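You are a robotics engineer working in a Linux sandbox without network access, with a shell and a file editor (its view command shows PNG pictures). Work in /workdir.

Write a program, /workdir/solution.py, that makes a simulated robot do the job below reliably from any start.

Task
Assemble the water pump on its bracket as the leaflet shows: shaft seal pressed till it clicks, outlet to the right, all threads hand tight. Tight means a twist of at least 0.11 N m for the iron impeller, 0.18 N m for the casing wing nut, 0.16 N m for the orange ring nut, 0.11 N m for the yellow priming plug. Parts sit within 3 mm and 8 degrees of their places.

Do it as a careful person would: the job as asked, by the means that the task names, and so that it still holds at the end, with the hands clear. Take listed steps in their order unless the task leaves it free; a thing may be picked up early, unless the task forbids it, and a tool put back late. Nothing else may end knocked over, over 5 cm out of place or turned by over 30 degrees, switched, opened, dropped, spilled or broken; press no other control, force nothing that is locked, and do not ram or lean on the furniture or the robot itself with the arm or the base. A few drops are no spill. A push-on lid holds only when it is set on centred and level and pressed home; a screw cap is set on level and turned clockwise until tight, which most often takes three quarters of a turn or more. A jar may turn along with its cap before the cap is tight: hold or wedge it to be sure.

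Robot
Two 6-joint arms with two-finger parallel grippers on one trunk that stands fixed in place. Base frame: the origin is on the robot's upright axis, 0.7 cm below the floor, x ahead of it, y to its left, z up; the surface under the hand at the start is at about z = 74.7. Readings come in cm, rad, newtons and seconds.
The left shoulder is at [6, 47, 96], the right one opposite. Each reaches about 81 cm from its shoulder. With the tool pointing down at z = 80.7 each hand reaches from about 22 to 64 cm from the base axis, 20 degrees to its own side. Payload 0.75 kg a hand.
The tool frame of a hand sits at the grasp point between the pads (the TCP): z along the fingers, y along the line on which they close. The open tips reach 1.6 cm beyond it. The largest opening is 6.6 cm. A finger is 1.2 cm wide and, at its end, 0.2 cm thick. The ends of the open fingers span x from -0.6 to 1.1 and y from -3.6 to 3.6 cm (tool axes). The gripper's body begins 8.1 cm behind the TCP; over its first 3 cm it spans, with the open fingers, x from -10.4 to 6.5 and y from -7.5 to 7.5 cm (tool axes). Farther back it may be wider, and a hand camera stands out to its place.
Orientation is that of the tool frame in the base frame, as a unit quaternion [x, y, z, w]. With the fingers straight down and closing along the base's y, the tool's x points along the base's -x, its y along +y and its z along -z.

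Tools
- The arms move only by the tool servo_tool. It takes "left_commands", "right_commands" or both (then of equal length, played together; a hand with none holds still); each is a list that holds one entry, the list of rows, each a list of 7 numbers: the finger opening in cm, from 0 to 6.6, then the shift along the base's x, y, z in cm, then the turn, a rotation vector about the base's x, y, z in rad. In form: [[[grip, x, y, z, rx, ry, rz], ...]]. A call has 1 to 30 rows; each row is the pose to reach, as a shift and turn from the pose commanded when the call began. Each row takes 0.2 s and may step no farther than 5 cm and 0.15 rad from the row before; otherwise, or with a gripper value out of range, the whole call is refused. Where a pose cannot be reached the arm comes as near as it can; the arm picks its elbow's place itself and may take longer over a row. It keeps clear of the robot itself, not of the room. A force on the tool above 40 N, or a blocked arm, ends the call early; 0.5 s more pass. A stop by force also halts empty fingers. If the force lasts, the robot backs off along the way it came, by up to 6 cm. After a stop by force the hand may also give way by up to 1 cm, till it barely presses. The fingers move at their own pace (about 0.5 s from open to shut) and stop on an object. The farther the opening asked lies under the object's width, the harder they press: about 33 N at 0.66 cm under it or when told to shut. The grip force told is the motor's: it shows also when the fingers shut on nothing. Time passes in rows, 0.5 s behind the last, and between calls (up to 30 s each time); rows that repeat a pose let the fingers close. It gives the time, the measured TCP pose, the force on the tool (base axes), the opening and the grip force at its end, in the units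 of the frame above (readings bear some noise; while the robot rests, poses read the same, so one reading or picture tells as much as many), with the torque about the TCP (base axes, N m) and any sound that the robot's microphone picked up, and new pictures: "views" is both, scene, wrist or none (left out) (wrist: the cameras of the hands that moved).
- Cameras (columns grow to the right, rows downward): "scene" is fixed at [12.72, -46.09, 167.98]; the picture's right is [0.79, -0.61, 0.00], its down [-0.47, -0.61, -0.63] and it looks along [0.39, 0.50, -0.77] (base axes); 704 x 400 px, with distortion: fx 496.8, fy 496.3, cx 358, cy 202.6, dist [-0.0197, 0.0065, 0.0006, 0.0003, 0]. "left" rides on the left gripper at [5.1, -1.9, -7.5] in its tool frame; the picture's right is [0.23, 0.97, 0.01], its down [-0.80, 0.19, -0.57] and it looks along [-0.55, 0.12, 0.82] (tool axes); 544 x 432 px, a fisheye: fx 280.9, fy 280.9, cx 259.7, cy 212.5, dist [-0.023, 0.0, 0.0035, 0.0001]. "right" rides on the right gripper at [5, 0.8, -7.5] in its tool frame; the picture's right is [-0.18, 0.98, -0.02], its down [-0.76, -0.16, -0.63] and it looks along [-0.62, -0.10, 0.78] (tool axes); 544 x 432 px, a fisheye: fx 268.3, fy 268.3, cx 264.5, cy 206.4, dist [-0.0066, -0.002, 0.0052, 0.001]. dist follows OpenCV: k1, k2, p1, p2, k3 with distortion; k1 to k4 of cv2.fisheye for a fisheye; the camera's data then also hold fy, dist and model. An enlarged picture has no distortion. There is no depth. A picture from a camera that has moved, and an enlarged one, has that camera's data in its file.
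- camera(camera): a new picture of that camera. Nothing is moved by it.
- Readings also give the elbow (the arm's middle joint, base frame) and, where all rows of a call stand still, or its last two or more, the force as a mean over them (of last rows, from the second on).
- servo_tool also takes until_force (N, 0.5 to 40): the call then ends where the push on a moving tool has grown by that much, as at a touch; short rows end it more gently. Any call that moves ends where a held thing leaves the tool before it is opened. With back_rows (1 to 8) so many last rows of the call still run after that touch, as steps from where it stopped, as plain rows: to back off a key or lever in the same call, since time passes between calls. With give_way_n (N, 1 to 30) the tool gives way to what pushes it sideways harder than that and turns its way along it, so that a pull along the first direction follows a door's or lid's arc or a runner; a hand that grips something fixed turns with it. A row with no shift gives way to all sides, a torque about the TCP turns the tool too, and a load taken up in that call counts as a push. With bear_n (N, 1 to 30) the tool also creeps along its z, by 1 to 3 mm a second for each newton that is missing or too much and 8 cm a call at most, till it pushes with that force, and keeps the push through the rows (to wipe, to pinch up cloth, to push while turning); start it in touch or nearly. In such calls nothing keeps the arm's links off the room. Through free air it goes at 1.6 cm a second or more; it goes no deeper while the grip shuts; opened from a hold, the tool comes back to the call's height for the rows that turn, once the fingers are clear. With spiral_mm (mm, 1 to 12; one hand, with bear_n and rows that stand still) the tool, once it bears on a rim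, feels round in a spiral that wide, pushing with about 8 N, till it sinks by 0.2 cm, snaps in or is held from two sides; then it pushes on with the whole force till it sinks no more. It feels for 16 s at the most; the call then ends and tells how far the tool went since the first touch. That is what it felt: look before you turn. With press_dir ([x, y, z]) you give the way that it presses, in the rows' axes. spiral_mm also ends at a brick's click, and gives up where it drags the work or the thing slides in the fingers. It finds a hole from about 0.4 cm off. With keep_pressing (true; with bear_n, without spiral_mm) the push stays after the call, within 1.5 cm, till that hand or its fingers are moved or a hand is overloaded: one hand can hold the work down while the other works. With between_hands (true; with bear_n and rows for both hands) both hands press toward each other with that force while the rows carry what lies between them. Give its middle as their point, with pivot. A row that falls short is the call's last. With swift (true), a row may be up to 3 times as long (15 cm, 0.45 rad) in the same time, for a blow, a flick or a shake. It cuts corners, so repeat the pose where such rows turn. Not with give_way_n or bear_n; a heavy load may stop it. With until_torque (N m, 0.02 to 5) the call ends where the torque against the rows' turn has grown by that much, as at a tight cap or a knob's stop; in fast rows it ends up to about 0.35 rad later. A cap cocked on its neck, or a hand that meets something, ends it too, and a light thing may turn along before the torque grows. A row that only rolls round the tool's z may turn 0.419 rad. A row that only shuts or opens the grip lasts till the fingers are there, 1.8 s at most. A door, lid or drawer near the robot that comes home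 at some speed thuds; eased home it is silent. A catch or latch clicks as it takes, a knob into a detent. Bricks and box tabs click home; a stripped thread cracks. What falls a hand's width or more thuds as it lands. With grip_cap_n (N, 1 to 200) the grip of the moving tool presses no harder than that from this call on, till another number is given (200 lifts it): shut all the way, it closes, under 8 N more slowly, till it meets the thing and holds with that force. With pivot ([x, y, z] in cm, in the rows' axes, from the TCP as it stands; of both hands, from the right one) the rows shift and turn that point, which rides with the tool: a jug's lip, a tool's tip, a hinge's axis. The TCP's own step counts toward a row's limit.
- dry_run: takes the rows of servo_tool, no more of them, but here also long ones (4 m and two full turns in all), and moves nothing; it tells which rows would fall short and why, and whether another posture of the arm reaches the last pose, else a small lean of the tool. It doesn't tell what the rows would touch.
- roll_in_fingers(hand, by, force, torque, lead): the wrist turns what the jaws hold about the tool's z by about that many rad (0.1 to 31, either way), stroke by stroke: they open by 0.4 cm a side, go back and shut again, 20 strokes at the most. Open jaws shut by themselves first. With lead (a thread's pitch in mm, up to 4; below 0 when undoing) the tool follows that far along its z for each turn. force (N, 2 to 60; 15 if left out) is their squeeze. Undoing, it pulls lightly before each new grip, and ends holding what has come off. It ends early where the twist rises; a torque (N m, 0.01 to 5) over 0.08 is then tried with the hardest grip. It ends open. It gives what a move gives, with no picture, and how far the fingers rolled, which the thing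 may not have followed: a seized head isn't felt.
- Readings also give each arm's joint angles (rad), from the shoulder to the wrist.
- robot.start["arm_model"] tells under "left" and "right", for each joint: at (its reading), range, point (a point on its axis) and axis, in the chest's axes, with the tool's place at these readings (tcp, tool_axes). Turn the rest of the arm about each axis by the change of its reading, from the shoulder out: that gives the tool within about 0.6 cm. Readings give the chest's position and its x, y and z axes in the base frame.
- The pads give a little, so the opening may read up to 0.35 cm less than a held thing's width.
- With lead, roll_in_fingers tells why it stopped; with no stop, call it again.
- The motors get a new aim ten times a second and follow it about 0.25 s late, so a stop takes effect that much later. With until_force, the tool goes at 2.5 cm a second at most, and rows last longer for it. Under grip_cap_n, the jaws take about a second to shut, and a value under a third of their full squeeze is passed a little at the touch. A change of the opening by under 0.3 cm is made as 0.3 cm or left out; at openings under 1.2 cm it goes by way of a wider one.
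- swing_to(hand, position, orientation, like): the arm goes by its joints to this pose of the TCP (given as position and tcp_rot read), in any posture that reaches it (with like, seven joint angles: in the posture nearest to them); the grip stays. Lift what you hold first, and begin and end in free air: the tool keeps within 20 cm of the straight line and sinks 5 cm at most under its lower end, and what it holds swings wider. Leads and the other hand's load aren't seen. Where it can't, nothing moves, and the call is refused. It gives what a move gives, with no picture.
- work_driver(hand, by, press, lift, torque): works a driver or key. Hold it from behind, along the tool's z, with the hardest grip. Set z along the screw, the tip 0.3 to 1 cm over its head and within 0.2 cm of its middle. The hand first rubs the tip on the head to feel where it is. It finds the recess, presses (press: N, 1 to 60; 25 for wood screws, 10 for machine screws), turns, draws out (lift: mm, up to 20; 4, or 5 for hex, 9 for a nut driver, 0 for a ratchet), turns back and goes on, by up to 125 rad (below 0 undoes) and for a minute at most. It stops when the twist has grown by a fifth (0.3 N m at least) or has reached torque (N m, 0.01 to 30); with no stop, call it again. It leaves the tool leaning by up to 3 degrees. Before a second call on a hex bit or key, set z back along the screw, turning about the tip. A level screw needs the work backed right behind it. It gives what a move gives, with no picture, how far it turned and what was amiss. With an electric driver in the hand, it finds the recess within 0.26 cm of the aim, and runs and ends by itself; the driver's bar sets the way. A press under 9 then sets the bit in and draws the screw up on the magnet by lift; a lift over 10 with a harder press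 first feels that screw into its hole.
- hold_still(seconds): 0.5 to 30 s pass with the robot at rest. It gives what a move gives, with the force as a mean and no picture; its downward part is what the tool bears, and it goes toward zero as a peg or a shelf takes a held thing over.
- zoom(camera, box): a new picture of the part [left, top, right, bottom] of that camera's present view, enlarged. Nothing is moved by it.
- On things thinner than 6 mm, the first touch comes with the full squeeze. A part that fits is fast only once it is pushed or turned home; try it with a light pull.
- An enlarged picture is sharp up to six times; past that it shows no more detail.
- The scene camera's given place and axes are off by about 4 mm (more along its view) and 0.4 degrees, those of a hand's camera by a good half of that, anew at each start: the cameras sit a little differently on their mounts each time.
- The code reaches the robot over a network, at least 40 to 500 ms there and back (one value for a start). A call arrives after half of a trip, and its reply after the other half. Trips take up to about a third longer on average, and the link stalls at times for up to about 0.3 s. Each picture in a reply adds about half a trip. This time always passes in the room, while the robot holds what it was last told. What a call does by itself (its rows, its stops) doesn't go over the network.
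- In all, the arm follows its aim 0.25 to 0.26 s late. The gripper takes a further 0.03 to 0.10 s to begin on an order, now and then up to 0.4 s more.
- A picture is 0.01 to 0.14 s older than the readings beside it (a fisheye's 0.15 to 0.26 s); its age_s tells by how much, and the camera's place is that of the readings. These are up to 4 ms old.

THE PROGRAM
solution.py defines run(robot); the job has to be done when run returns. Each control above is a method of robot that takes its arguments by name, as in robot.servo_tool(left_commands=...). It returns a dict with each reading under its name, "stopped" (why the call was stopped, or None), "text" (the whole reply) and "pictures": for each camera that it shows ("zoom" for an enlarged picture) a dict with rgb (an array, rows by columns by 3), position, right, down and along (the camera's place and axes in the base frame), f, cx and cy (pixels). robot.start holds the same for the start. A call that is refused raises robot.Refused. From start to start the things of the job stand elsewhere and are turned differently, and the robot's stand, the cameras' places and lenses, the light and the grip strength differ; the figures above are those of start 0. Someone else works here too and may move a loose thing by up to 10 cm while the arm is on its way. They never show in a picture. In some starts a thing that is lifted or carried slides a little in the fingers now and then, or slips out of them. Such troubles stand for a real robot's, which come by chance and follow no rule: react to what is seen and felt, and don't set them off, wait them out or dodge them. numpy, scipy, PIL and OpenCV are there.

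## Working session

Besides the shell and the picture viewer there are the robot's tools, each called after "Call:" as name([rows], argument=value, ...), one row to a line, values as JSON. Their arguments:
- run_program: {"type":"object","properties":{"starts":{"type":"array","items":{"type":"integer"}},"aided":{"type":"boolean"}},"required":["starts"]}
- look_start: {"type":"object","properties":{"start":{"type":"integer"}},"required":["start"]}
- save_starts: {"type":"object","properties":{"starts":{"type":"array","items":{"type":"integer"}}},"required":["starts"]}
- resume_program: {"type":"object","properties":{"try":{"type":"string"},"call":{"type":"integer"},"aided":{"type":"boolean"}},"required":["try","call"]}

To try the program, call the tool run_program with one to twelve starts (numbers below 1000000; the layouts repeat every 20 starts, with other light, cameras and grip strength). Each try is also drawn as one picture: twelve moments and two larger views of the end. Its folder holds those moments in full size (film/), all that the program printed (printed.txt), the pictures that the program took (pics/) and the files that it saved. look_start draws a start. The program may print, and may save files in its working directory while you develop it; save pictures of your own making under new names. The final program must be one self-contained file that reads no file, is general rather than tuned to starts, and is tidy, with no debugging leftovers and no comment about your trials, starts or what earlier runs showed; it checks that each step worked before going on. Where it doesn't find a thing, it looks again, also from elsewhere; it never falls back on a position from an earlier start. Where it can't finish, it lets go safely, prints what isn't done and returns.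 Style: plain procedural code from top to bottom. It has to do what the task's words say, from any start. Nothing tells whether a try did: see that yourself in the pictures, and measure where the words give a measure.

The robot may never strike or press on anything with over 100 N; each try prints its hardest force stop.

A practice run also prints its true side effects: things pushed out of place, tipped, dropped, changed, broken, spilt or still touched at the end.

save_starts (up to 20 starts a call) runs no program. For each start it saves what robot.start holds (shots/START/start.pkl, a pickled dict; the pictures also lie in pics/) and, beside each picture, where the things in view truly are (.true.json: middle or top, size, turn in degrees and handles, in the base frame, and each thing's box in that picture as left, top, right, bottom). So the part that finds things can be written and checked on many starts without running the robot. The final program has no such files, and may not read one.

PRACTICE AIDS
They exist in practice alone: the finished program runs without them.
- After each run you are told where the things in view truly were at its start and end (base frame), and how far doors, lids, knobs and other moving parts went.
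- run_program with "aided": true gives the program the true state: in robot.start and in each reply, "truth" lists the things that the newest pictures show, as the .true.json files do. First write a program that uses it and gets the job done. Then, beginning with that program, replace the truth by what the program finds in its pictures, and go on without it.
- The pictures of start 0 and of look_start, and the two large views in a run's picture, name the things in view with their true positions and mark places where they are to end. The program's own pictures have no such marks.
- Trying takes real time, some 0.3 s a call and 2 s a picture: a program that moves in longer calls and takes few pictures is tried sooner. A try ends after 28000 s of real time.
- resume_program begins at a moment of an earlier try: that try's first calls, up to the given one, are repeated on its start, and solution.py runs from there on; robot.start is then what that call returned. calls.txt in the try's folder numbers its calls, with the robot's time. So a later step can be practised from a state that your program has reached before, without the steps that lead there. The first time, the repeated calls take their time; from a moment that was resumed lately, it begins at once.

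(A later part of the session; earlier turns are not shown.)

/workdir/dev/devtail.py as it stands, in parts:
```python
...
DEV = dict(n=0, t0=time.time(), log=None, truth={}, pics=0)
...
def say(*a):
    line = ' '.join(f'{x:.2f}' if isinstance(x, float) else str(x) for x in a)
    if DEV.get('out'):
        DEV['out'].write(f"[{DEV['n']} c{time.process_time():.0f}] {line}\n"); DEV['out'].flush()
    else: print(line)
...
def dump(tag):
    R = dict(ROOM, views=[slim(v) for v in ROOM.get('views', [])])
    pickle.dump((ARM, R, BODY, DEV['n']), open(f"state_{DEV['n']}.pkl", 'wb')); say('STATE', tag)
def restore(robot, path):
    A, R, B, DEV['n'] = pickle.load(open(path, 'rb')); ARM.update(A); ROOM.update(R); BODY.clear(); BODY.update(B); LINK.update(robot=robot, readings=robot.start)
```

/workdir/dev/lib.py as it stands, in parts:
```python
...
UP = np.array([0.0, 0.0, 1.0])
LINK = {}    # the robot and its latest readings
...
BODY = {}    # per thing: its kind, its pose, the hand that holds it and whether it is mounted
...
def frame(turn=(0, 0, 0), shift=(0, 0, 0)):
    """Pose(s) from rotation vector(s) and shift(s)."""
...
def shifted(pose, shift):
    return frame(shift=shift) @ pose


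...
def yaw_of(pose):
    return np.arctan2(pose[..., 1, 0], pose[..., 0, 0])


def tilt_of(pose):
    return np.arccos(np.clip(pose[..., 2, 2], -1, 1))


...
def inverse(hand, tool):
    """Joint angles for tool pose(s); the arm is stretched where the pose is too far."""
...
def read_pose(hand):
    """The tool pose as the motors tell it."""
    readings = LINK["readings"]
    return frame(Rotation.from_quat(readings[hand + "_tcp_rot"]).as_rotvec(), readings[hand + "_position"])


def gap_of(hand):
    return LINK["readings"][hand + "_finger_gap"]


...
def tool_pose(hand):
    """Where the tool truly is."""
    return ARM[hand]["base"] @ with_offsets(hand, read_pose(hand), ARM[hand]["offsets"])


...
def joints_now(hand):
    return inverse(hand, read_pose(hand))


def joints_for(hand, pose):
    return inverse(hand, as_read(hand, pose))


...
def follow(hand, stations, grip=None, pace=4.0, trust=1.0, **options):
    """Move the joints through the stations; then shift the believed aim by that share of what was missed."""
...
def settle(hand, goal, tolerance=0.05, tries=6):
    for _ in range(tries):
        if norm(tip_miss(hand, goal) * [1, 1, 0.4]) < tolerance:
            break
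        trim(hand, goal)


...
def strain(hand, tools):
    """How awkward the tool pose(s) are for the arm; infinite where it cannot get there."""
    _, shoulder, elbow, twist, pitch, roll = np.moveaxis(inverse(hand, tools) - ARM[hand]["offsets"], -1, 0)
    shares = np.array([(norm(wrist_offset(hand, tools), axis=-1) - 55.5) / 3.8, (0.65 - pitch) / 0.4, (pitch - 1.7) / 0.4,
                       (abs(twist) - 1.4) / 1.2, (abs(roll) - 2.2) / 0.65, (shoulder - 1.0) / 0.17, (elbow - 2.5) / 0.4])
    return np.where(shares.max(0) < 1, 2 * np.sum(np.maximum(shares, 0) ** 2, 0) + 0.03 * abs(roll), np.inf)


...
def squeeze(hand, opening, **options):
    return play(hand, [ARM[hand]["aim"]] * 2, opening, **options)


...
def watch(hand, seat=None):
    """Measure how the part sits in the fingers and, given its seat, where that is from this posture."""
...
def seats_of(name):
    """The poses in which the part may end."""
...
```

```bash
cd /workdir/dev; cat src/40_plan.py src/45_handle.py devtail.py e6.py offline.py sh.py
```

```text
# ---------------------------------------------------------------- choosing grips

ALL_ROUND = np.arange(24) * np.pi / 12
ENDWISE, CROSSWISE = np.array([0, np.pi]), np.array([QUARTER, -QUARTER])


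def pinch(height, width, depth, floor, directions=ALL_ROUND, price=0.0, aside=0.0, tipped=0.0):
    """A way to hold a part: at that height and width, that deep between the fingers, which stay above the floor."""
    return dict(height=height, width=width, depth=depth, floor=floor, directions=directions, price=price, aside=aside, tipped=tipped)


PINCHES = {
    "seal": [pinch(0.7, 2.45, 0.4, 0.15)],
    "shim": [pinch(0.1, 2.23, 0.1, -0.01)],
    "impeller": [pinch(2.05, 1.92, 0.45, 1.48)],
    "gasket": [pinch(0.15, 0.6, 0.15, -0.01, aside=side) for side in (4.9, -4.9)],
    "diffuser": [pinch(4.2, 3.04, 0.6, 3.4)],
    "neck ring": [pinch(0.28, 4.3, 0.2, 0.04)],
    "casing": [pinch(5.7, 4.0, 0.8, 4.5)],
    "wing nut": [pinch(0.6, 1.2, 0.3, 0.15, np.add.outer(ENDWISE, [-0.2, 0, 0.2]).ravel()),
                 pinch(1.05, 2.85, 0.55, 0.2, CROSSWISE, 0.5), pinch(1.05, 2.85, 0.08, 0.2, CROSSWISE, 2.0)],
    "washer": [pinch(0.125, 2.2, 0.125, -0.01)],
    "plug": [pinch(2.25, 0.5, 0.5, 1.6, ENDWISE), pinch(2.5, 0.5, 0.3, 1.6, ENDWISE, 1.0), pinch(1.28, 2.25, 0.4, -1, price=2.0),
             pinch(1.43, 2.85, 0.3, -1, ENDWISE, 3.0, tipped=QUARTER)],
    "valve": [pinch(1.7, 1.58, 0.45, 1.15)],
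    "hose tail": [pinch(3.2, 2.4, 0.8, 0.6)],
    "ring nut": [pinch(1.1, 5.16, 0.6, 0.3)],
}


@cache
def grips_of(kind):
    """Tool poses in the part's own frame, the widths that they hold, and how poor they are."""
    size, found = ROOM["size"], []
    for way in PINCHES[kind]:
        direction, lean = combinations(way["directions"], np.r_[-3.1:-1.25:0.2, -1.2:1.25:0.1, 1.3:3.2:0.2])
        sine, cosine = abs(np.sin(lean)), np.maximum(np.cos(lean), 0)
        over = way["depth"] * cosine + 0.5 * sine - (way["height"] - way["floor"])
        back = np.maximum(over, 0) / (way["depth"] * cosine + 0.3 * sine + 1e-6)
        spot = TIP + np.c_[0.3 * back * np.sign(lean), np.full(len(lean), way["aside"] * size), way["depth"] * (back - 1)]
        tools = frame([way["tipped"], 0, 0], UP * way["height"] * size) @ leaning(0 * UP, direction, lean) @ frame(shift=-spot)
        points = gripper_points(way["width"] * size + 0.2)
        fits = (back < 1.05) & (distance_to(kind, np.eye(4), carry_points(tools, points[points[:, 2] > -4][::2])).min(1) > -0.02)
        found.append((tools[fits], np.full(fits.sum(), way["width"] * size), way["price"] + 0.5 * back[fits] ** 2))
    return [np.concatenate(column) for column in zip(*found)]


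def grip_costs(hand, kind, pose):
    """For each grip on the part at that pose, how awkward it is, the things around it aside."""
    tools = pose @ grips_of(kind)[0]
    floor = max(ROOM["bench"], min(skin_of(kind, pose)[:, 2].min(), ROOM["bench"] + 1))
    corners = np.vstack([piece["corners"].reshape(-1, 3) for piece in SHAPES["gripper"]])
    fine = ((tools[:, 2, 2] < -0.3) & (abs(tools[:, 2, 1]) < 0.45) & (carry_points(tools, corners)[..., 2].min(1) > floor + 0.5)
            & (carry_points(tools, TIP + [[0.5, 0, 0], [-0.5, 0, 0]])[..., 2].min(1) > skin_of(kind, pose)[:, 2].min() - 0.1))
    costs = np.full(len(tools), np.inf)
    costs[fine] = strain(hand, tools[fine]) + 1.5 * np.arccos(-tools[fine, 2, 2].clip(-1)) ** 2 + 12 * tools[fine, 2, 1] ** 2
    return costs


def free_spots(name):
    """Empty places on the bench that both hands reach."""
    spots = np.column_stack(combinations(np.arange(27, 43, 1.5), np.arange(-15, 15.1, 1.5), [ROOM["bench"] + 1]))
    merit = np.minimum(room_at(spots, name, 14) - radius_of(kind_of(name)), 7) - 0.2 * norm(spots[:, :2] - [33, 0], axis=1)
    return spots[merit.argmax()] - UP


def resting_poses(name):
    """Poses in which the part can be set down on an empty place, to be taken anew."""
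    kind, pose = BODY[name]["kind"], BODY[name]["pose"]
    lies = [frame(shift=-middle_of(kind, pose)) @ pose] * bool(tilt_of(pose) > 0.8) + [np.eye(4)] * (kind != "plug")
    return np.concatenate([frame(np.outer(ALL_ROUND[::2], UP), free_spots(name) - UP * skin_of(kind, lie)[:, 2].min()) @ lie
                           for lie in lies or [np.eye(4)]])


def plan_carry(name, seats):
    """The hand, the grip and the goal for the part's next move: a seat, or a stop on the bench on the way there."""
    kind, pose = BODY[name]["kind"], BODY[name]["pose"]
    tools, widths, prices = grips_of(kind)
    goals = np.concatenate([seats, resting_poses(name)])
    taking = np.array([grip_costs(hand, kind, pose) for hand in HANDS]) + prices
    giving = np.array([[grip_costs(hand, kind, goal) for hand in HANDS] for goal in goals])
    known = {}

    def cramped(place, grip):
        tool = place @ tools[grip]
        key = (np.round(tool, 2) + 0.0).tobytes(), widths[grip]
        if key not in known:
            known[key] = price_of(crowding(shifted(tool, np.outer([0, 1.2, 2.5], UP)), widths[grip] + 0.8, name))
        return known[key]

    onward = np.zeros(len(goals))
    for stop in range(len(seats), len(goals)):
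        onward[stop] = 3 + cheapest(giving[:len(seats)] + giving[stop] + prices, lambda seat, _, grip: cramped(seats[seat], grip), 12)[1]
    index, cost = cheapest(giving + taking + onward[:, None, None],
                           lambda goal, _, grip: cramped(pose, grip) + (cramped(pose, grip) < 20 and cramped(goals[goal], grip)), 3000)
    say('plan', name, index, cost, 'checks', len(known))
    if cost > 40:
        raise Setback(f"no grip reaches the {name}")
    goal, side, grip = index
    return HANDS[side], tools[grip], widths[grip], goals[goal], goal < len(seats)


# ---------------------------------------------------------------- taking and setting down

def squeeze(hand, opening, **options):
    return play(hand, [ARM[hand]["aim"]] * 2, opening, **options)


def same_turn(kind, pose, like):
    """The pose turned about the part's own axis, as far as that changes nothing, to be nearest the other one."""
    turn = inv(pose) @ like
    angle = np.arctan2(turn[1, 0] - turn[0, 1], turn[0, 0] + turn[1, 1])
    period = {"casing": 2 * np.pi, "wing nut": np.pi, "plug": np.pi}.get(kind, 1e-6)
    return pose @ spin(2, angle - wrapped(angle, period))


def sight(hand, name, reach):
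    """Measure anew where the loose part lies. False if it is not there."""
    body = BODY[name]
    view = close_up(hand, middle_of(body["kind"], body["pose"]), radius_of(body["kind"]) + reach + 0.2)
    pose, likeness = recognise(body["kind"], body["pose"], [view], [reach, reach, 0.12], standing(name))
    say('sight', name, twist_between(body['pose'], pose) * [57, 57, 57, 10, 10, 10], likeness); show('sight', view, [(body['kind'], pose)], standing(name))
    body["pose"] = same_turn(body["kind"], pose, body["pose"])
    return likeness > -0.15


def levelled(pose):
    """The pose stood upright if it nearly is."""
    return frame(UP * yaw_of(pose), pose[:3, 3]) if tilt_of(pose) < 0.08 else pose


def take(hand, name, grip, width):
    """Go to the part, grip it and lift it."""
    body = BODY[name]
    opening = min(width + 1.0, FULL_OPEN)
    above = skin_of(body["kind"], body["pose"])[:, 2].max() - carry_points(body["pose"] @ grip, TIP)[2] + 0.6
    travel(hand, raised(hand, levelled(body["pose"]) @ grip, above + 1.2), opening)
    for reach, height in ((0.8, above), (0.25, min(above, 0.45))):
        if not sight(hand, name, reach):
            raise Setback(f"the {name} is not where it was")
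        goal = levelled(body["pose"]) @ grip
        sink(hand, shifted(goal, height * UP), 0.5)
        settle(hand, shifted(goal, height * UP), 0.08)
    thin = solid(body["kind"])["high"][2] < 0.6
    left = sink(hand, shifted(goal, -0.15 * thin * UP), 0.2, 0.15)
    say('at grip', left, tip_miss(hand, goal) * 10)
    squeeze(hand, 0, grip_cap_n=SQUEEZE.get(body["kind"], 200))
    body.update(hand=hand, held=inv(tool_pose(hand)) @ levelled(body["pose"]))
    say('gap', gap_of(hand), width, LINK['readings'][hand + '_gripper_force'])
    watch(hand)
    rise(hand, 2.5)
    watch(hand)


SQUEEZE = {"neck ring": 4}


def watch(hand, seat=None):
    """Measure how the part sits in the fingers and, given its seat, where that is from this posture."""
    body = load_of(hand)
    kind, pose = body["kind"], tool_pose(hand) @ body["held"]
    points = skin_of(kind, pose) if seat is None else np.vstack([skin_of(kind, pose), skin_of(kind, seat)])
    view = close_up(hand, points, 0.5 if seat is None else 1.0)
    found, support = locate(kind, pose, [view], [0.2, 0.2, 0.2], 0.1, assembly())
    move, support, _ = fit([(kind, found)], [view], np.repeat([0.05, 0.1], 3), assembly(), (2, 1.2))
    found = same_turn(kind, move @ found, pose)
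    change = twist_between(body['held'], inv(tool_pose(hand)) @ found) * [57, 57, 57, 10, 10, 10]
    body.update(pose=found, held=inv(tool_pose(hand)) @ found)
    show('watch', view, [(kind, found)], assembly())
    if seat is None:
        say('watch', change, support)
        return None
    sway, sure, _ = fit(assembly(), [view], np.repeat([0.001, 0.08], 3), [(kind, found)], (6, 3, 1.5))
    show('watch', view, assembly() and [(k, sway @ p) for k, p in assembly()], [(kind, found)])
    say('watch', change, support, 'sway', twist_between(seat, sway @ seat)[3:] * 10, sure, 'off', twist_between(sway @ seat, found) * [57, 57, 57, 10, 10, 10])
    return sway @ seat


def let_go(hand, extra=0.8):
    body = load_of(hand)
    if body:
        body.update(hand=None, pose=tool_pose(hand) @ body["held"])
    squeeze(hand, gap_of(hand) + 0.3 + extra, grip_cap_n=200)


def insert(hand, seat, entry, enough):
    """Lower the held part over its guide, which begins that far above the seat, to that height or lower."""
    body = load_of(hand)

    def tool_for(height):
        return shifted(seen, height * UP) @ inv(body["held"])

    seen = seat
    travel(hand, raised(hand, tool_for(0), entry + 1.5))
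    for attempt in range(5):
        seen = watch(hand, seat)
        follow(hand, joints_for(hand, tool_for(entry + 0.7)), pace=1.0)
        sink(hand, tool_for(entry + 0.3), 0.3)
        seen = watch(hand, seat)
        settle(hand, tool_for(entry + 0.15), 0.04)
        say('aligned', tip_miss(hand, tool_for(entry)) * 10)
        left = sink(hand, tool_for(max(entry - 0.35, 0)), 0.12, steer=0.5)
        say('entered', tip_miss(hand, tool_for(entry)) * 10, LINK['readings'][hand + '_contact_force'])
        if left < 0.1:
            sink(hand, tool_for(-0.2), 0.25, steer=0.2)
        say('down', tip_miss(hand, tool_for(0)) * 10, LINK['readings'][hand + '_contact_force'])
        seen = watch(hand, seat)
        if (body["pose"] - seen)[2, 3] < enough:
            return True
        follow(hand, joints_for(hand, shifted(tool_pose(hand), UP * (entry + 1.2 - (body["pose"] - seen)[2, 3]))), pace=1.0)
    return False


STIFFNESS = np.array([43.0, 265, 600, 600, 600, 600])    # of the joints, in N m per rad


def push(hand, force):
    """Shift the aim so that the finger tips bear that much more on what they touch."""
    arm, joints, tip = ARM[hand], joints_now(hand), frame(shift=TIP)
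    levers = twist_between(forward(hand, joints) @ tip, forward(hand, joints + 1e-4 * np.eye(6)) @ tip)[:, 3:] / 1e-2
    return play(hand, forward(hand, inverse(hand, arm["aim"]) + np.outer([0.5, 1, 1, 1], levers @ force / STIFFNESS)))


def seats_of(name):
    """The poses in which the part may end."""
    kind = kind_of(name)
    place = UP * SEATS[kind][0] + (PORT * [1, 1, 0] if kind in ("washer", "plug") else 0)
    if kind == "wing nut":
        place = carry_points(spin(2, STUD_ANGLES[int(name[-1]) - 1]), place + [STUD_CIRCLE, 0, 0])
    return BODY["bracket"]["pose"] @ frame(np.outer([0] if kind == "casing" else ALL_ROUND, UP), place * ROOM["size"])


# per kind: height of its seat over the flange, and how far above the seat it first meets its guide
SEATS = {"seal": (0, 2.5), "shim": (1.16, 1.34), "impeller": (1.36, 1.14), "gasket": (0, 0.4), "diffuser": (0, 0.4),
         "neck ring": (3.2, 1.77), "casing": (0.3, 5.7), "wing nut": (4.6, 1.4), "washer": (4.58, 0.1), "plug": (3.75, 1.08),
         "valve": (6.31, 0.72), "hose tail": (7.33, 1.25), "ring nut": (5.96, 4.03)}


# ---------------------------------------------------------------- dev only
import pickle, time, traceback, sys, os, resource, copy
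np.set_printoptions(precision=2, suppress=True, linewidth=170)
DEV = dict(n=0, t0=time.time(), log=None, truth={}, pics=0)
_command = command
def command(name, **arguments):
    reply = _command(name, **arguments)
    DEV['n'] += 1
    DEV['pics'] += len(reply.get('pictures') or {})
    if reply.get('truth'): DEV['truth'] = reply['truth']
    if DEV['log']:
        slim = {k: v for k, v in reply.items() if k != 'pictures'}
        slim['pictures'] = {c: {a: b for a, b in p.items() if a != 'rgb'} for c, p in (reply.get('pictures') or {}).items()}
        pickle.dump((DEV['n'], name, arguments, slim), DEV['log']); DEV['log'].flush()
    return reply
def say(*a):
    line = ' '.join(f'{x:.2f}' if isinstance(x, float) else str(x) for x in a)
    if DEV.get('out'):
        DEV['out'].write(f"[{DEV['n']} c{time.process_time():.0f}] {line}\n"); DEV['out'].flush()
    else: print(line)
def pack(v):
    return dict({k: x for k, x in v.items() if k not in ('rgb', 'soft', 'energy', 'flat')}, jpg=cv2.imencode('.png', v['rgb'])[1])
def run(robot):
    DEV['log'] = open('log.pkl', 'wb'); DEV['out'] = open('out.txt', 'w'); DEV['truth'] = robot.start.get('truth')
    pickle.dump(robot.start, DEV['log'])
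    try:
        experiment(robot)
    except BaseException:
        say(traceback.format_exc()); print(traceback.format_exc()[-400:])
    print(f"real {time.time()-DEV['t0']:.0f} cpu {time.process_time():.0f} pics {DEV['pics']} mem {resource.getrusage(0).ru_maxrss//1024}")

def draw(v, solids, screens=(), col=(255, 0, 255), im=None, count=1200):
    im = v['rgb'].copy() if im is None else im
    for p in visible_edges(solids, v, screens, count)[1]: cv2.circle(im, tuple((p * 16).round().astype(int)), 10, col, -1, cv2.LINE_AA, 4)
    return im
KINDS={'brass shim':'shim','cream diffuser':'diffuser','red neck ring':'neck ring','check valve':'valve','grey hose tail':'hose tail','green plug washer':'washer','shaft seal':'seal','iron impeller':'impeller','orange ring nut':'ring nut','large casing gasket':'gasket','blue pump casing':'casing','casing wing nut':'wing nut','yellow priming plug':'plug'}

_as_view = as_view
def as_view(camera, picture): return dict(_as_view(camera, picture), n=DEV['n'])
def slim(v): return {k: x for k, x in v.items() if k not in ('rgb', 'soft', 'energy', 'flat')}
def show(tag, view, solids, screens=()):
    if DEV['log']:
        with open('shows.pkl', 'ab') as f: pickle.dump((tag, slim(view), solids, screens, ROOM['size']), f)
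def dump(tag):
    R = dict(ROOM, views=[slim(v) for v in ROOM.get('views', [])])
    pickle.dump((ARM, R, BODY, DEV['n']), open(f"state_{DEV['n']}.pkl", 'wb')); say('STATE', tag)
def restore(robot, path):
    A, R, B, DEV['n'] = pickle.load(open(path, 'rb')); ARM.update(A); ROOM.update(R); BODY.clear(); BODY.update(B); LINK.update(robot=robot, readings=robot.start)
def tail(r): return r['text'].split('\n')[-1][:150] if not r['text'].split('\n')[-1].startswith('chest') else ''
def experiment(robot):
    begin(robot)
    try: take_stock()
    finally: dump('stock')
    print('missing', set(ORDER) - set(BODY))
    for name in ('seal', 'shim', 'impeller'):
        hand, grip, width, goal, final = plan_carry(name, seats_of(name))
        take(hand, name, grip, width)
        ok = insert(hand, goal, SEATS[name][1] * ROOM['size'], SEATS[name][1] - 0.3)
        dump(name + ' held')
        if name == 'impeller' or not ok: break
        if name == 'seal':
            aim = ARM[hand]['aim']; a = tool_pose(hand)
            for i in range(12):
                r = push(hand, -3.5 * UP)
                say('push', tip_miss(hand, a) * -10, r[hand + '_contact_force'], tail(r))
                if 'click' in r['text'] or r['stopped']: break
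            play(hand, aim); watch(hand, goal)
        let_go(hand); rise(hand, 3); sight(hand, name, 0.3)
        say('seated', twist_between(goal, BODY[name]['pose']) * [57, 57, 57, 10, 10, 10])
        BODY[name].update(mounted=True, pose=goal)

import glob, json
sys.path.insert(0, '/workdir/dev')
from mont import mont
def unpack(v): return dict(v, rgb=cv2.imdecode(v['jpg'], 1))
def readlog(run):
    f = open(run + '/log.pkl', 'rb'); out = []
    while True:
        try: out.append(pickle.load(f))
        except Exception: return out
class Fake:
    def __init__(s, start): s.start = start
def truth_of(k):
    d = {}
    for c in ('scene', 'left', 'right'):
        for t in json.load(open(f'/workdir/shots/{k%20}/pics/000_{c}.true.json'))['things']: d[(t['name'], tuple(t['centre']))] = t
    return list(d.values())
def load_survey(k, n='010'):
    run=f'/workdir/runs/{n}_start{k}'; L=readlog(run); begin(Fake(L[0])); V=[unpack(v) for v in pickle.load(open(run+'/views.pkl','rb'))][:24]
    A,X,P,z=pickle.load(open(run+'/cal.pkl','rb')); [ARM[h].update(A[h]) for h in HANDS]; ROOM.update(bench=z,size=1.0,spots=X); BODY.clear()
    for v,(p,g,c) in zip(V,P): v.update(pose=p,grippers=g,clear=c)
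    return V
STARTS=[0,101,102,103,106,108,111,113,115,116,118,119]
def plot(series, size=(480,360), title=''):
    im=np.full((size[1],size[0],3),255,np.uint8); P=np.vstack([np.c_[x,y] for x,y in series]); lo,hi=P.min(0),P.max(0)+1e-9
    for n,(x,y) in enumerate(series):
        p=((np.c_[x,y]-lo)/(hi-lo)*[size[0]-20,-(size[1]-40)]+[10,size[1]-15]).astype(np.int32); c=[(0,0,200),(200,0,0),(0,150,0),(0,0,0)][n%4]
        cv2.polylines(im,[p],False,c,1,cv2.LINE_AA)
        for q in p: cv2.circle(im,tuple(map(int,q)),2,c,-1)
    cv2.putText(im,f'{title} x {lo[0]:.2f}..{hi[0]:.2f} y {lo[1]:.2f}..{hi[1]:.2f}',(5,14),0,.45,(0,0,0),1,cv2.LINE_AA); return im
def rundir(r): return sorted(glob.glob(f'/workdir/runs/{r}'))[-1]
def loadall(p):
    f = open(p, 'rb'); out = []
    while True:
        try: out.append(pickle.load(f))
        except Exception: return out
@cache
def picmap(run):
    ns = [x[0] for x in readlog(run)[1:] if x[3]['pictures']]
    files = sorted(glob.glob(run + '/pics/*.png'), key=lambda p: int(p.split('/')[-1].split('_')[0]))
    return dict(zip(ns, files[-len(ns):]))
def with_rgb(run, v):
    return dict(v, rgb=cv2.imread(picmap(run)[v['n']])[..., ::-1].copy())
def shows(run): return loadall(run + '/shows.pkl')
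def load_state(run, n=None):
    S = sorted(glob.glob(run + '/state_*.pkl'), key=lambda p: int(p.split('_')[-1][:-4]))
    restore(Fake(pickle.load(open(run + '/log.pkl', 'rb'))), S[0] if n is None else f'{run}/state_{n}.pkl')
"""sh.py RUNGLOB filter [size] [cols]: overlays. filter: tag substring, or a-b call range, or n,n,n"""
from lib import *
ims=[]; f=sys.argv[2]; size=int(sys.argv[3]) if sys.argv[3:] else 300
for run in sorted(glob.glob('/workdir/runs/'+sys.argv[1])):
    last=None
    for tag,v,solids,screens,ROOM['size'] in shows(run):
        n=v['n']; label=f"{run.split('start')[-1]} {n} {tag} {solids[0][0] if solids else ''}"
        if (int(f.split('-')[0])<=n<=int(f.split('-')[1]) if '-' in f else str(n) in f.split(',') if f[0].isdigit() else any(x in label for x in f.split(','))):
            v=with_rgb(run,v); k=size/v['rgb'].shape[1]
            im=ims.pop() if last==n else cv2.resize(v['rgb'],None,fx=k,fy=k,interpolation=cv2.INTER_AREA)
            if solids and not os.environ.get('RAW'):
                for p in visible_edges(solids,v,screens,int(size*.8))[1]: cv2.circle(im,tuple((((p+.5)*k-.5)*16).round().astype(int)),6,(0,255,255) if last==n else (255,0,255),-1,cv2.LINE_AA,4)
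            if last!=n: cv2.putText(im,label,(2,11),0,.4,(0,0,0),3); cv2.putText(im,label,(2,11),0,.4,(255,255,0),1)
            ims.append(im); last=n
print(len(ims)); mont(ims[:48],'m.png',int(sys.argv[4]) if sys.argv[4:] else min(len(ims),1800//size))
```

```bash
cd /workdir/dev; ls ../runs/015_start0 | head -20; python3 sh.py 015_start0 300-373 300 6
```

```text
calls.txt
film
film.png
log.pkl
out.txt
pics
printed.txt
shows.pkl
solution.py
state_203.pkl
state_252.pkl
state_307.pkl
state_373.pkl
12
```

View /workdir/start0/pics/000_scene.png

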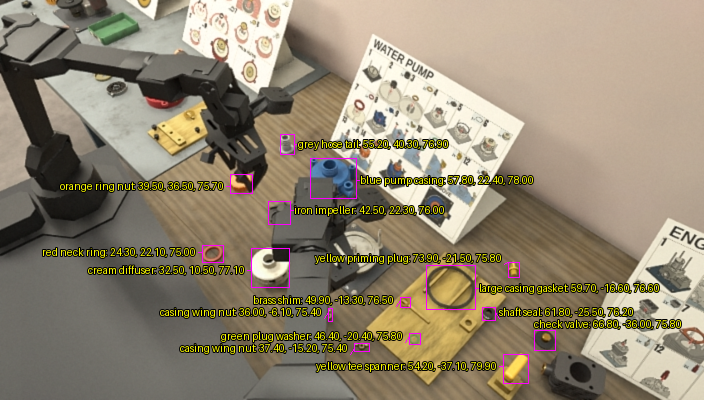

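View /workdir/dev/m.png

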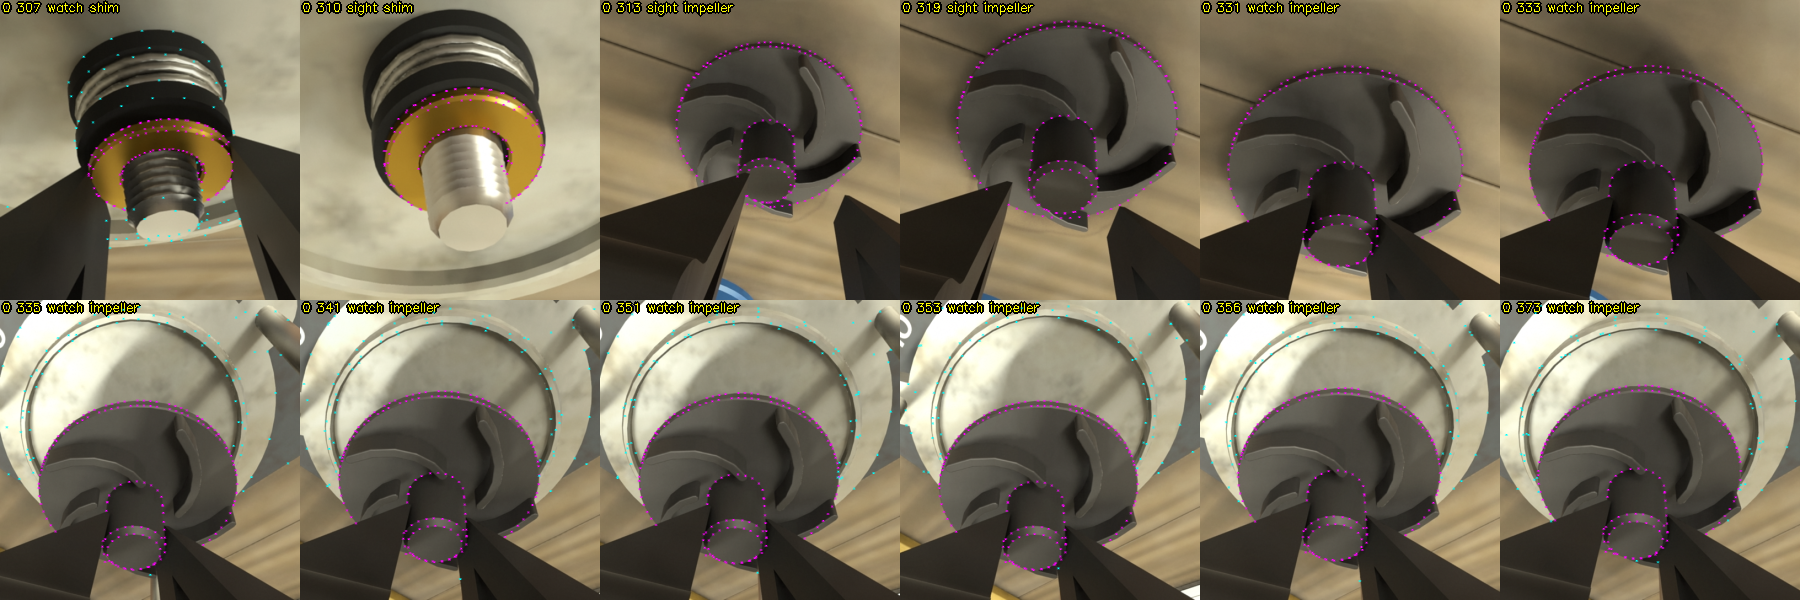

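```bash
cd /workdir/runs/015_start0; cat out.txt | cut -c1-220 | tail -62; cat printed.txt | cut -c1-400 | tail -40
```

```text
[203 c69] STATE stock
[203 c70] plan seal (np.int64(3), np.int64(1), np.int64(27)) 1.80 checks 69
[206 c70] sight seal [ 0.27 -0.62 -0.04  0.74 -0.1  -0.56] 0.04
[208 c70] sight seal [ 0.27 -0.23 -0.18  1.08  1.23  0.92] -0.03
[218 c70] at grip 0.07 [-0.97 -2.36 -0.72]
[219 c70] gap 2.28 2.39 33.10
[220 c70] watch [ 0.14  0.48 -0.08  2.37  1.81 -0.86] 0.57
[222 c70] watch [-0.02 -0.02  0.01  0.01  0.02 -0.04] 0.55
[224 c70] watch [-0.09  0.01  0.05 -0.04 -0.    0.16] 0.69 sway [-0.23  0.05 -1.44] 0.53 off [ 0.19  0.8   0.3   0.62 -2.15 39.82]
[227 c70] watch [ 0.02 -0.03 -0.01 -0.01  0.01 -0.06] 0.67 sway [-0.06  0.09 -0.13] 0.52 off [-0.24 -0.08 -0.46  0.28 -1.36 26.53]
[233 c70] aligned [-2.1   0.56 -2.01]
[240 c70] entered [-0.28  0.04  3.29] [-0.3, -0.3, 3.4]
[251 c70] down [-0.37 -0.78 -0.78] [-10.7, -10.5, 10.0]
[252 c70] watch [ 0.01  0.43 -0.    0.15 -0.02 -0.04] 0.57 sway [ 0.25  0.53 -0.37] 0.40 off [ 0.32 -0.08  0.27  0.03  0.25  0.93]
[252 c70] STATE seal held
[253 c70] push [-0.25 -0.53 -1.15] [-11.4, -13.4, 13.1] heard: snap
[254 c70] push [-0.09 -0.33 -1.16] [-16.3, -17.5, 18.7] 
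[255 c70] push [-0.02 -0.35 -1.21] [-13.3, -14.8, 21.1] 
[256 c70] push [ 0.12 -0.35 -1.39] [-5.5, -7.4, 24.2] 
[257 c70] push [ 0.56  0.14 -2.08] [-14.2, -15.9, 25.5] 
[258 c70] push [ 0.72  0.27 -2.33] [-9.6, -10.6, 29.4] 
[259 c70] push [ 0.81  0.26 -2.45] [-16.8, -18.8, 30.6] 
[260 c70] push [ 0.46  0.46 -2.57] [-4.1, -3.5, 1.7] stopped in row 4 (right hand): the force on the tool passed its limit at 40 N (the readings are from after the stop); the commanded pose is now the me
[262 c70] watch [-0.34  1.05  0.19  0.18  0.04 -1.81] 0.59 sway [ 0.22  0.59 -0.34] 0.37 off [-0.59  0.67  0.34 -0.19 -0.23 -0.07]
[265 c71] sight seal [-0.   -0.06 -0.04  0.1  -0.4   0.06] -0.01
[265 c71] seated [-0.57  0.59  0.36  0.13 -0.04 -0.35]
[265 c71] plan shim (np.int64(20), np.int64(1), np.int64(109)) 1.86 checks 49
[267 c71] sight shim [ 0.5   0.15 -0.07 -0.75  1.02 -2.2 ] 0.15
[277 c71] sight shim [ 0.13  0.12  0.07  0.1  -0.42  2.21] 0.15
[281 c71] at grip 0.02 [-0.27 -0.14  1.26]
[282 c71] gap 2.01 2.18 33.10
[283 c71] watch [-0.52 -0.16  0.28 -0.12  0.08  0.13] 0.73
[285 c71] watch [ 0.01  0.09 -0.01  0.01  0.   -0.02] 0.73
[287 c71] watch [ 0.08 -0.06 -0.04 -0.06 -0.02  0.23] 0.72 sway [ 0.    0.01 -1.37] 0.54 off [-2.17 -0.22  0.19  3.   -1.57 24.72]
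[291 c71] watch [-0.03 -0.06  0.02 -0.03 -0.02  0.07] 0.72 sway [ 0.22  0.09 -0.69] 0.54 off [ 0.84 -0.07  0.18 -0.16 -1.68 15.29]
[297 c71] aligned [0.41 0.86 0.33]
[301 c71] entered [ 0.12 -0.09  4.06] [10.3, 15.2, -3.3]
[306 c71] down [-0.65 -0.84 -2.71] [6.2, 10.6, 4.9]
[307 c71] watch [-0.01  0.27  0.    0.25  0.06 -0.52] 0.67 sway [ 0.1   0.12 -0.17] 0.47 off [ 2.63 -1.38  1.57  0.37  0.63  2.39]
[307 c71] STATE shim held
[310 c71] sight shim [-2.63  1.43  0.06  0.33  0.67 -1.32] 0.09
[310 c71] seated [0.03 0.09 1.58 0.81 1.42 0.9 ]
[310 c72] plan impeller (np.int64(19), np.int64(0), np.int64(48)) 0.49 checks 2
[313 c72] sight impeller [ 0.45 -0.14 -0.05 -0.24 -0.68 -0.75] 0.04
[319 c72] sight impeller [ 0.11  0.06 -0.1  -0.21  0.03  0.39] 0.04
[329 c72] at grip 0.05 [-0.3   0.54 -0.54]
[330 c72] gap 1.77 1.88 32.60
[331 c72] watch [-0.48 -1.05  0.15 -0.22 -0.05 -0.36] 0.64
[333 c72] watch [ 0.22  0.25 -0.06  0.05 -0.07  0.02] 0.65
[335 c72] watch [-0.   -0.02  0.   -0.02  0.02  0.08] 0.62 sway [ 0.01  0.24 -0.13] 0.57 off [ 0.1   2.33  0.13  4.29  0.93 18.88]
[341 c72] watch [-0.01  0.01  0.   -0.02  0.01  0.  ] 0.63 sway [-0.07  0.32 -0.48] 0.60 off [-0.6  -0.92 -0.25 -0.29 -0.6  13.04]
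[347 c72] aligned [ 1.38 -1.66 -1.16]
[350 c72] entered [-0.44  0.45 -1.48] [8.3, -8.6, -3.7]
[350 c72] down [ -0.44   0.45 -12.62] [8.3, -8.6, -3.7]
[351 c72] watch [-0.01 -0.05  0.   -0.03 -0.01 -0.01] 0.62 sway [0.06 0.18 0.37] 0.58 off [-1.07 -1.36  0.31  0.69 -0.62 11.77]
[353 c72] watch [ 0.05 -0.04 -0.02 -0.02 -0.01  0.01] 0.63 sway [-0.14  0.4   0.25] 0.59 off [-1.35 -1.49  0.42  0.69 -1.74 22.52]
[356 c72] watch [-0.01  0.08  0.    0.01 -0.01  0.02] 0.63 sway [ 0.32 -0.01  0.55] 0.59 off [ 0.43 -0.   -0.05 -2.03  0.56 13.8 ]
[362 c73] aligned [-0.47 -0.4  -2.25]
[369 c73] entered [ 0.16 -0.    3.16] [-4.5, 4.9, 1.9]
[372 c73] down [ 0.25 -0.38 -6.4 ] [0.0, 0.7, 11.8]
[373 c73] watch [-0.18 -0.78  0.05  0.03  0.07 -0.09] 0.63 sway [0.5  0.16 0.28] 0.59 off [-0.34 -0.63  0.03 -0.41  0.34  6.74]
[373 c73] STATE impeller held
missing {'neck ring'}
real 435 cpu 73 pics 95 mem 329
```

```bash
cd /workdir/dev; cat >> devtail.py <<'EOF'
def tail(r): return ' | '.join(l[:130] for l in r['text'].split('\n') if l.startswith(('heard', 'stopped', 'note')) or ':' not in l[:24])
def true_of(word): return [(t['centre'], t.get('turn'), t.get('size')) for t in (DEV['truth'] or []) if word in t['name']]
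EOF
cat > e7.py <<'EOF'
def turned(pose, axis, angle):
    return frame(np.multiply.outer(angle, UP), axis) @ frame(shift=-axis) @ pose
def span(hand, tool, axis, sense):
    a = sense * np.arange(0.05, 3, 0.05)
    j = inverse(hand, turned(tool, axis, a))
    ok = (strain(hand, turned(tool, axis, a)) < 3) & (abs(np.diff(j, axis=0, prepend=j[:1])).max(1) < 0.3)
    return sense * 0.05 * np.argmin(np.r_[ok, False])
def experiment(robot):
    restore(robot, '/workdir/runs/015_start0/state_373.pkl')
    hand, name = 'left', 'impeller'
    seat = seats_of(name)[0]; axis = seat[:3, 3]; body = BODY[name]
    def log(tag):
        r = LINK['readings']; p = tool_pose(hand) @ body['held']
        say(tag, 'yaw', np.degrees(yaw_of(p)), 'off', (p[:3, 3] - axis) * 10, 'tilt', np.degrees(tilt_of(p)), r[hand + '_contact_force'], r[hand + '_moment'], 'Mroll', -np.dot(r[hand + '_moment'], read_pose(hand)[:3, 2]), 'gap', gap_of(hand), tail(r))
    tool = frame(UP * yaw_of(body['pose']), [*axis[:2], body['pose'][2, 3]]) @ inv(body['held'])
    lo, hi = span(hand, tool, axis, -1), span(hand, tool, axis, 1)
    say('span', lo, hi, 'lean', np.degrees(np.pi - tilt_of(tool)))
    at = 0
    for n in range(14):
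        marks = np.linspace(at, lo, 2 + int((at - lo) / 0.7))
        for a, b in zip(marks, marks[1:]):
            z = (tool_pose(hand) @ body['held'])[2, 3] - (tool @ body['held'])[2, 3]
            r = follow(hand, joints_for(hand, shifted(turned(tool, axis, np.linspace(a, b, 10)), (z - 0.2) * UP)), pace=1.0, trust=0, until_torque=0.15)
            log('turn')
            if r['stopped']: break
        watch(hand, seat); say(DEV['truth'] and [t for t in DEV['truth'] if 'impeller' in t['name']])
        if r['stopped']: break
        z = (tool_pose(hand) @ body['held'])[2, 3] - (tool @ body['held'])[2, 3]
        tool = shifted(tool, z * UP)
        follow(hand, joints_now(hand), trust=0)
        squeeze(hand, 3.2); log('open')
        follow(hand, joints_for(hand, shifted(turned(tool, axis, np.linspace(lo, hi, 30)), 0.3 * UP))); log('back')
        settle(hand, turned(tool, axis, hi), 0.1); log('settled')
        squeeze(hand, 0); log('shut')
        at = hi
    dump('tight?')
EOF
./b e7
```

```text
(no output)
```

Call:
resume_program(try="015_start0", call=373, aided=true)

```text
start 0: the program ran to its end; ended at 788 s after 178 calls; force stops 1, the hardest at 40 N; side effects: none; picture: runs/016_start0/film.png
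truly, at the start (base frame, cm): brass shim middle [49.9, -13.3, 76.5], turned -85.0 degrees; cream diffuser middle [32.5, 10.5, 77.1], turned -14.0 degrees; red neck ring middle [24.3, 22.1, 75.0]; large casing gasket middle [59.7, -16.6, 76.6], turned -84.0 degrees; blue pump casing middle [57.8, 22.4, 78.0], turned -81.0 degrees; check valve middle [66.8, -36.0, 75.8], turned 68.0 degrees; grey hose tail middle [55.2, 40.3, 76.9], turned -66.0 degrees; green plug washer middle [46.4, -20.4, 75.8], turned -61.0 degrees; shaft seal middle [61.8, -25.5, 76.2], turned 6.0 degrees; iron impeller middle [42.5, 22.3, 76.0], turned -14.0 degrees; casing wing nut middle [36.0, -6.1, 75.4], turned 39.0 degrees; casing wing nut middle [38.0, -1.1, 75.4], turned 82.0 degrees; casing wing nut middle [37.4, -15.2, 75.4], turned 139.0 degrees; orange ring nut middle [39.5, 36.5, 75.7], turned 112.0 degrees; yellow priming plug middle [73.9, -21.5, 75.8], turned -130.0 degrees; yellow tee spanner middle [54.2, -37.1, 79.9], turned 8.0 degrees
truly, at the end (base frame, cm): brass shim middle [48.6, 2.0, 79.1], turned -136.0 degrees; cream diffuser middle [32.5, 10.5, 77.1], turned -14.0 degrees; red neck ring middle [24.3, 22.1, 75.0]; large casing gasket middle [59.7, -16.6, 76.6], turned -84.0 degrees; blue pump casing middle [57.8, 22.4, 78.0], turned -81.0 degrees; check valve middle [66.8, -36.0, 75.8], turned 68.0 degrees; grey hose tail middle [55.2, 40.3, 76.9], turned -66.0 degrees; green plug washer middle [46.4, -20.4, 75.8], turned -61.0 degrees; shaft seal middle [48.5, 2.0, 78.5], turned 65.0 degrees; iron impeller middle [48.5, 2.0, 81.1], turned 164.0 degrees; casing wing nut middle [36.0, -6.1, 75.4], turned 39.0 degrees; casing wing nut middle [38.0, -1.1,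 75.4], turned 82.0 degrees; casing wing nut middle [37.4, -15.2, 75.4], turned 139.0 degrees; orange ring nut middle [39.5, 36.5, 75.7], turned 112.0 degrees; yellow priming plug middle [73.9, -21.5, 75.8], turned -130.0 degrees; water pump leaflet middle [76.4, 13.8, 88.3], turned -84.0 degrees
real 477 cpu 3 pics 14 mem 121
```

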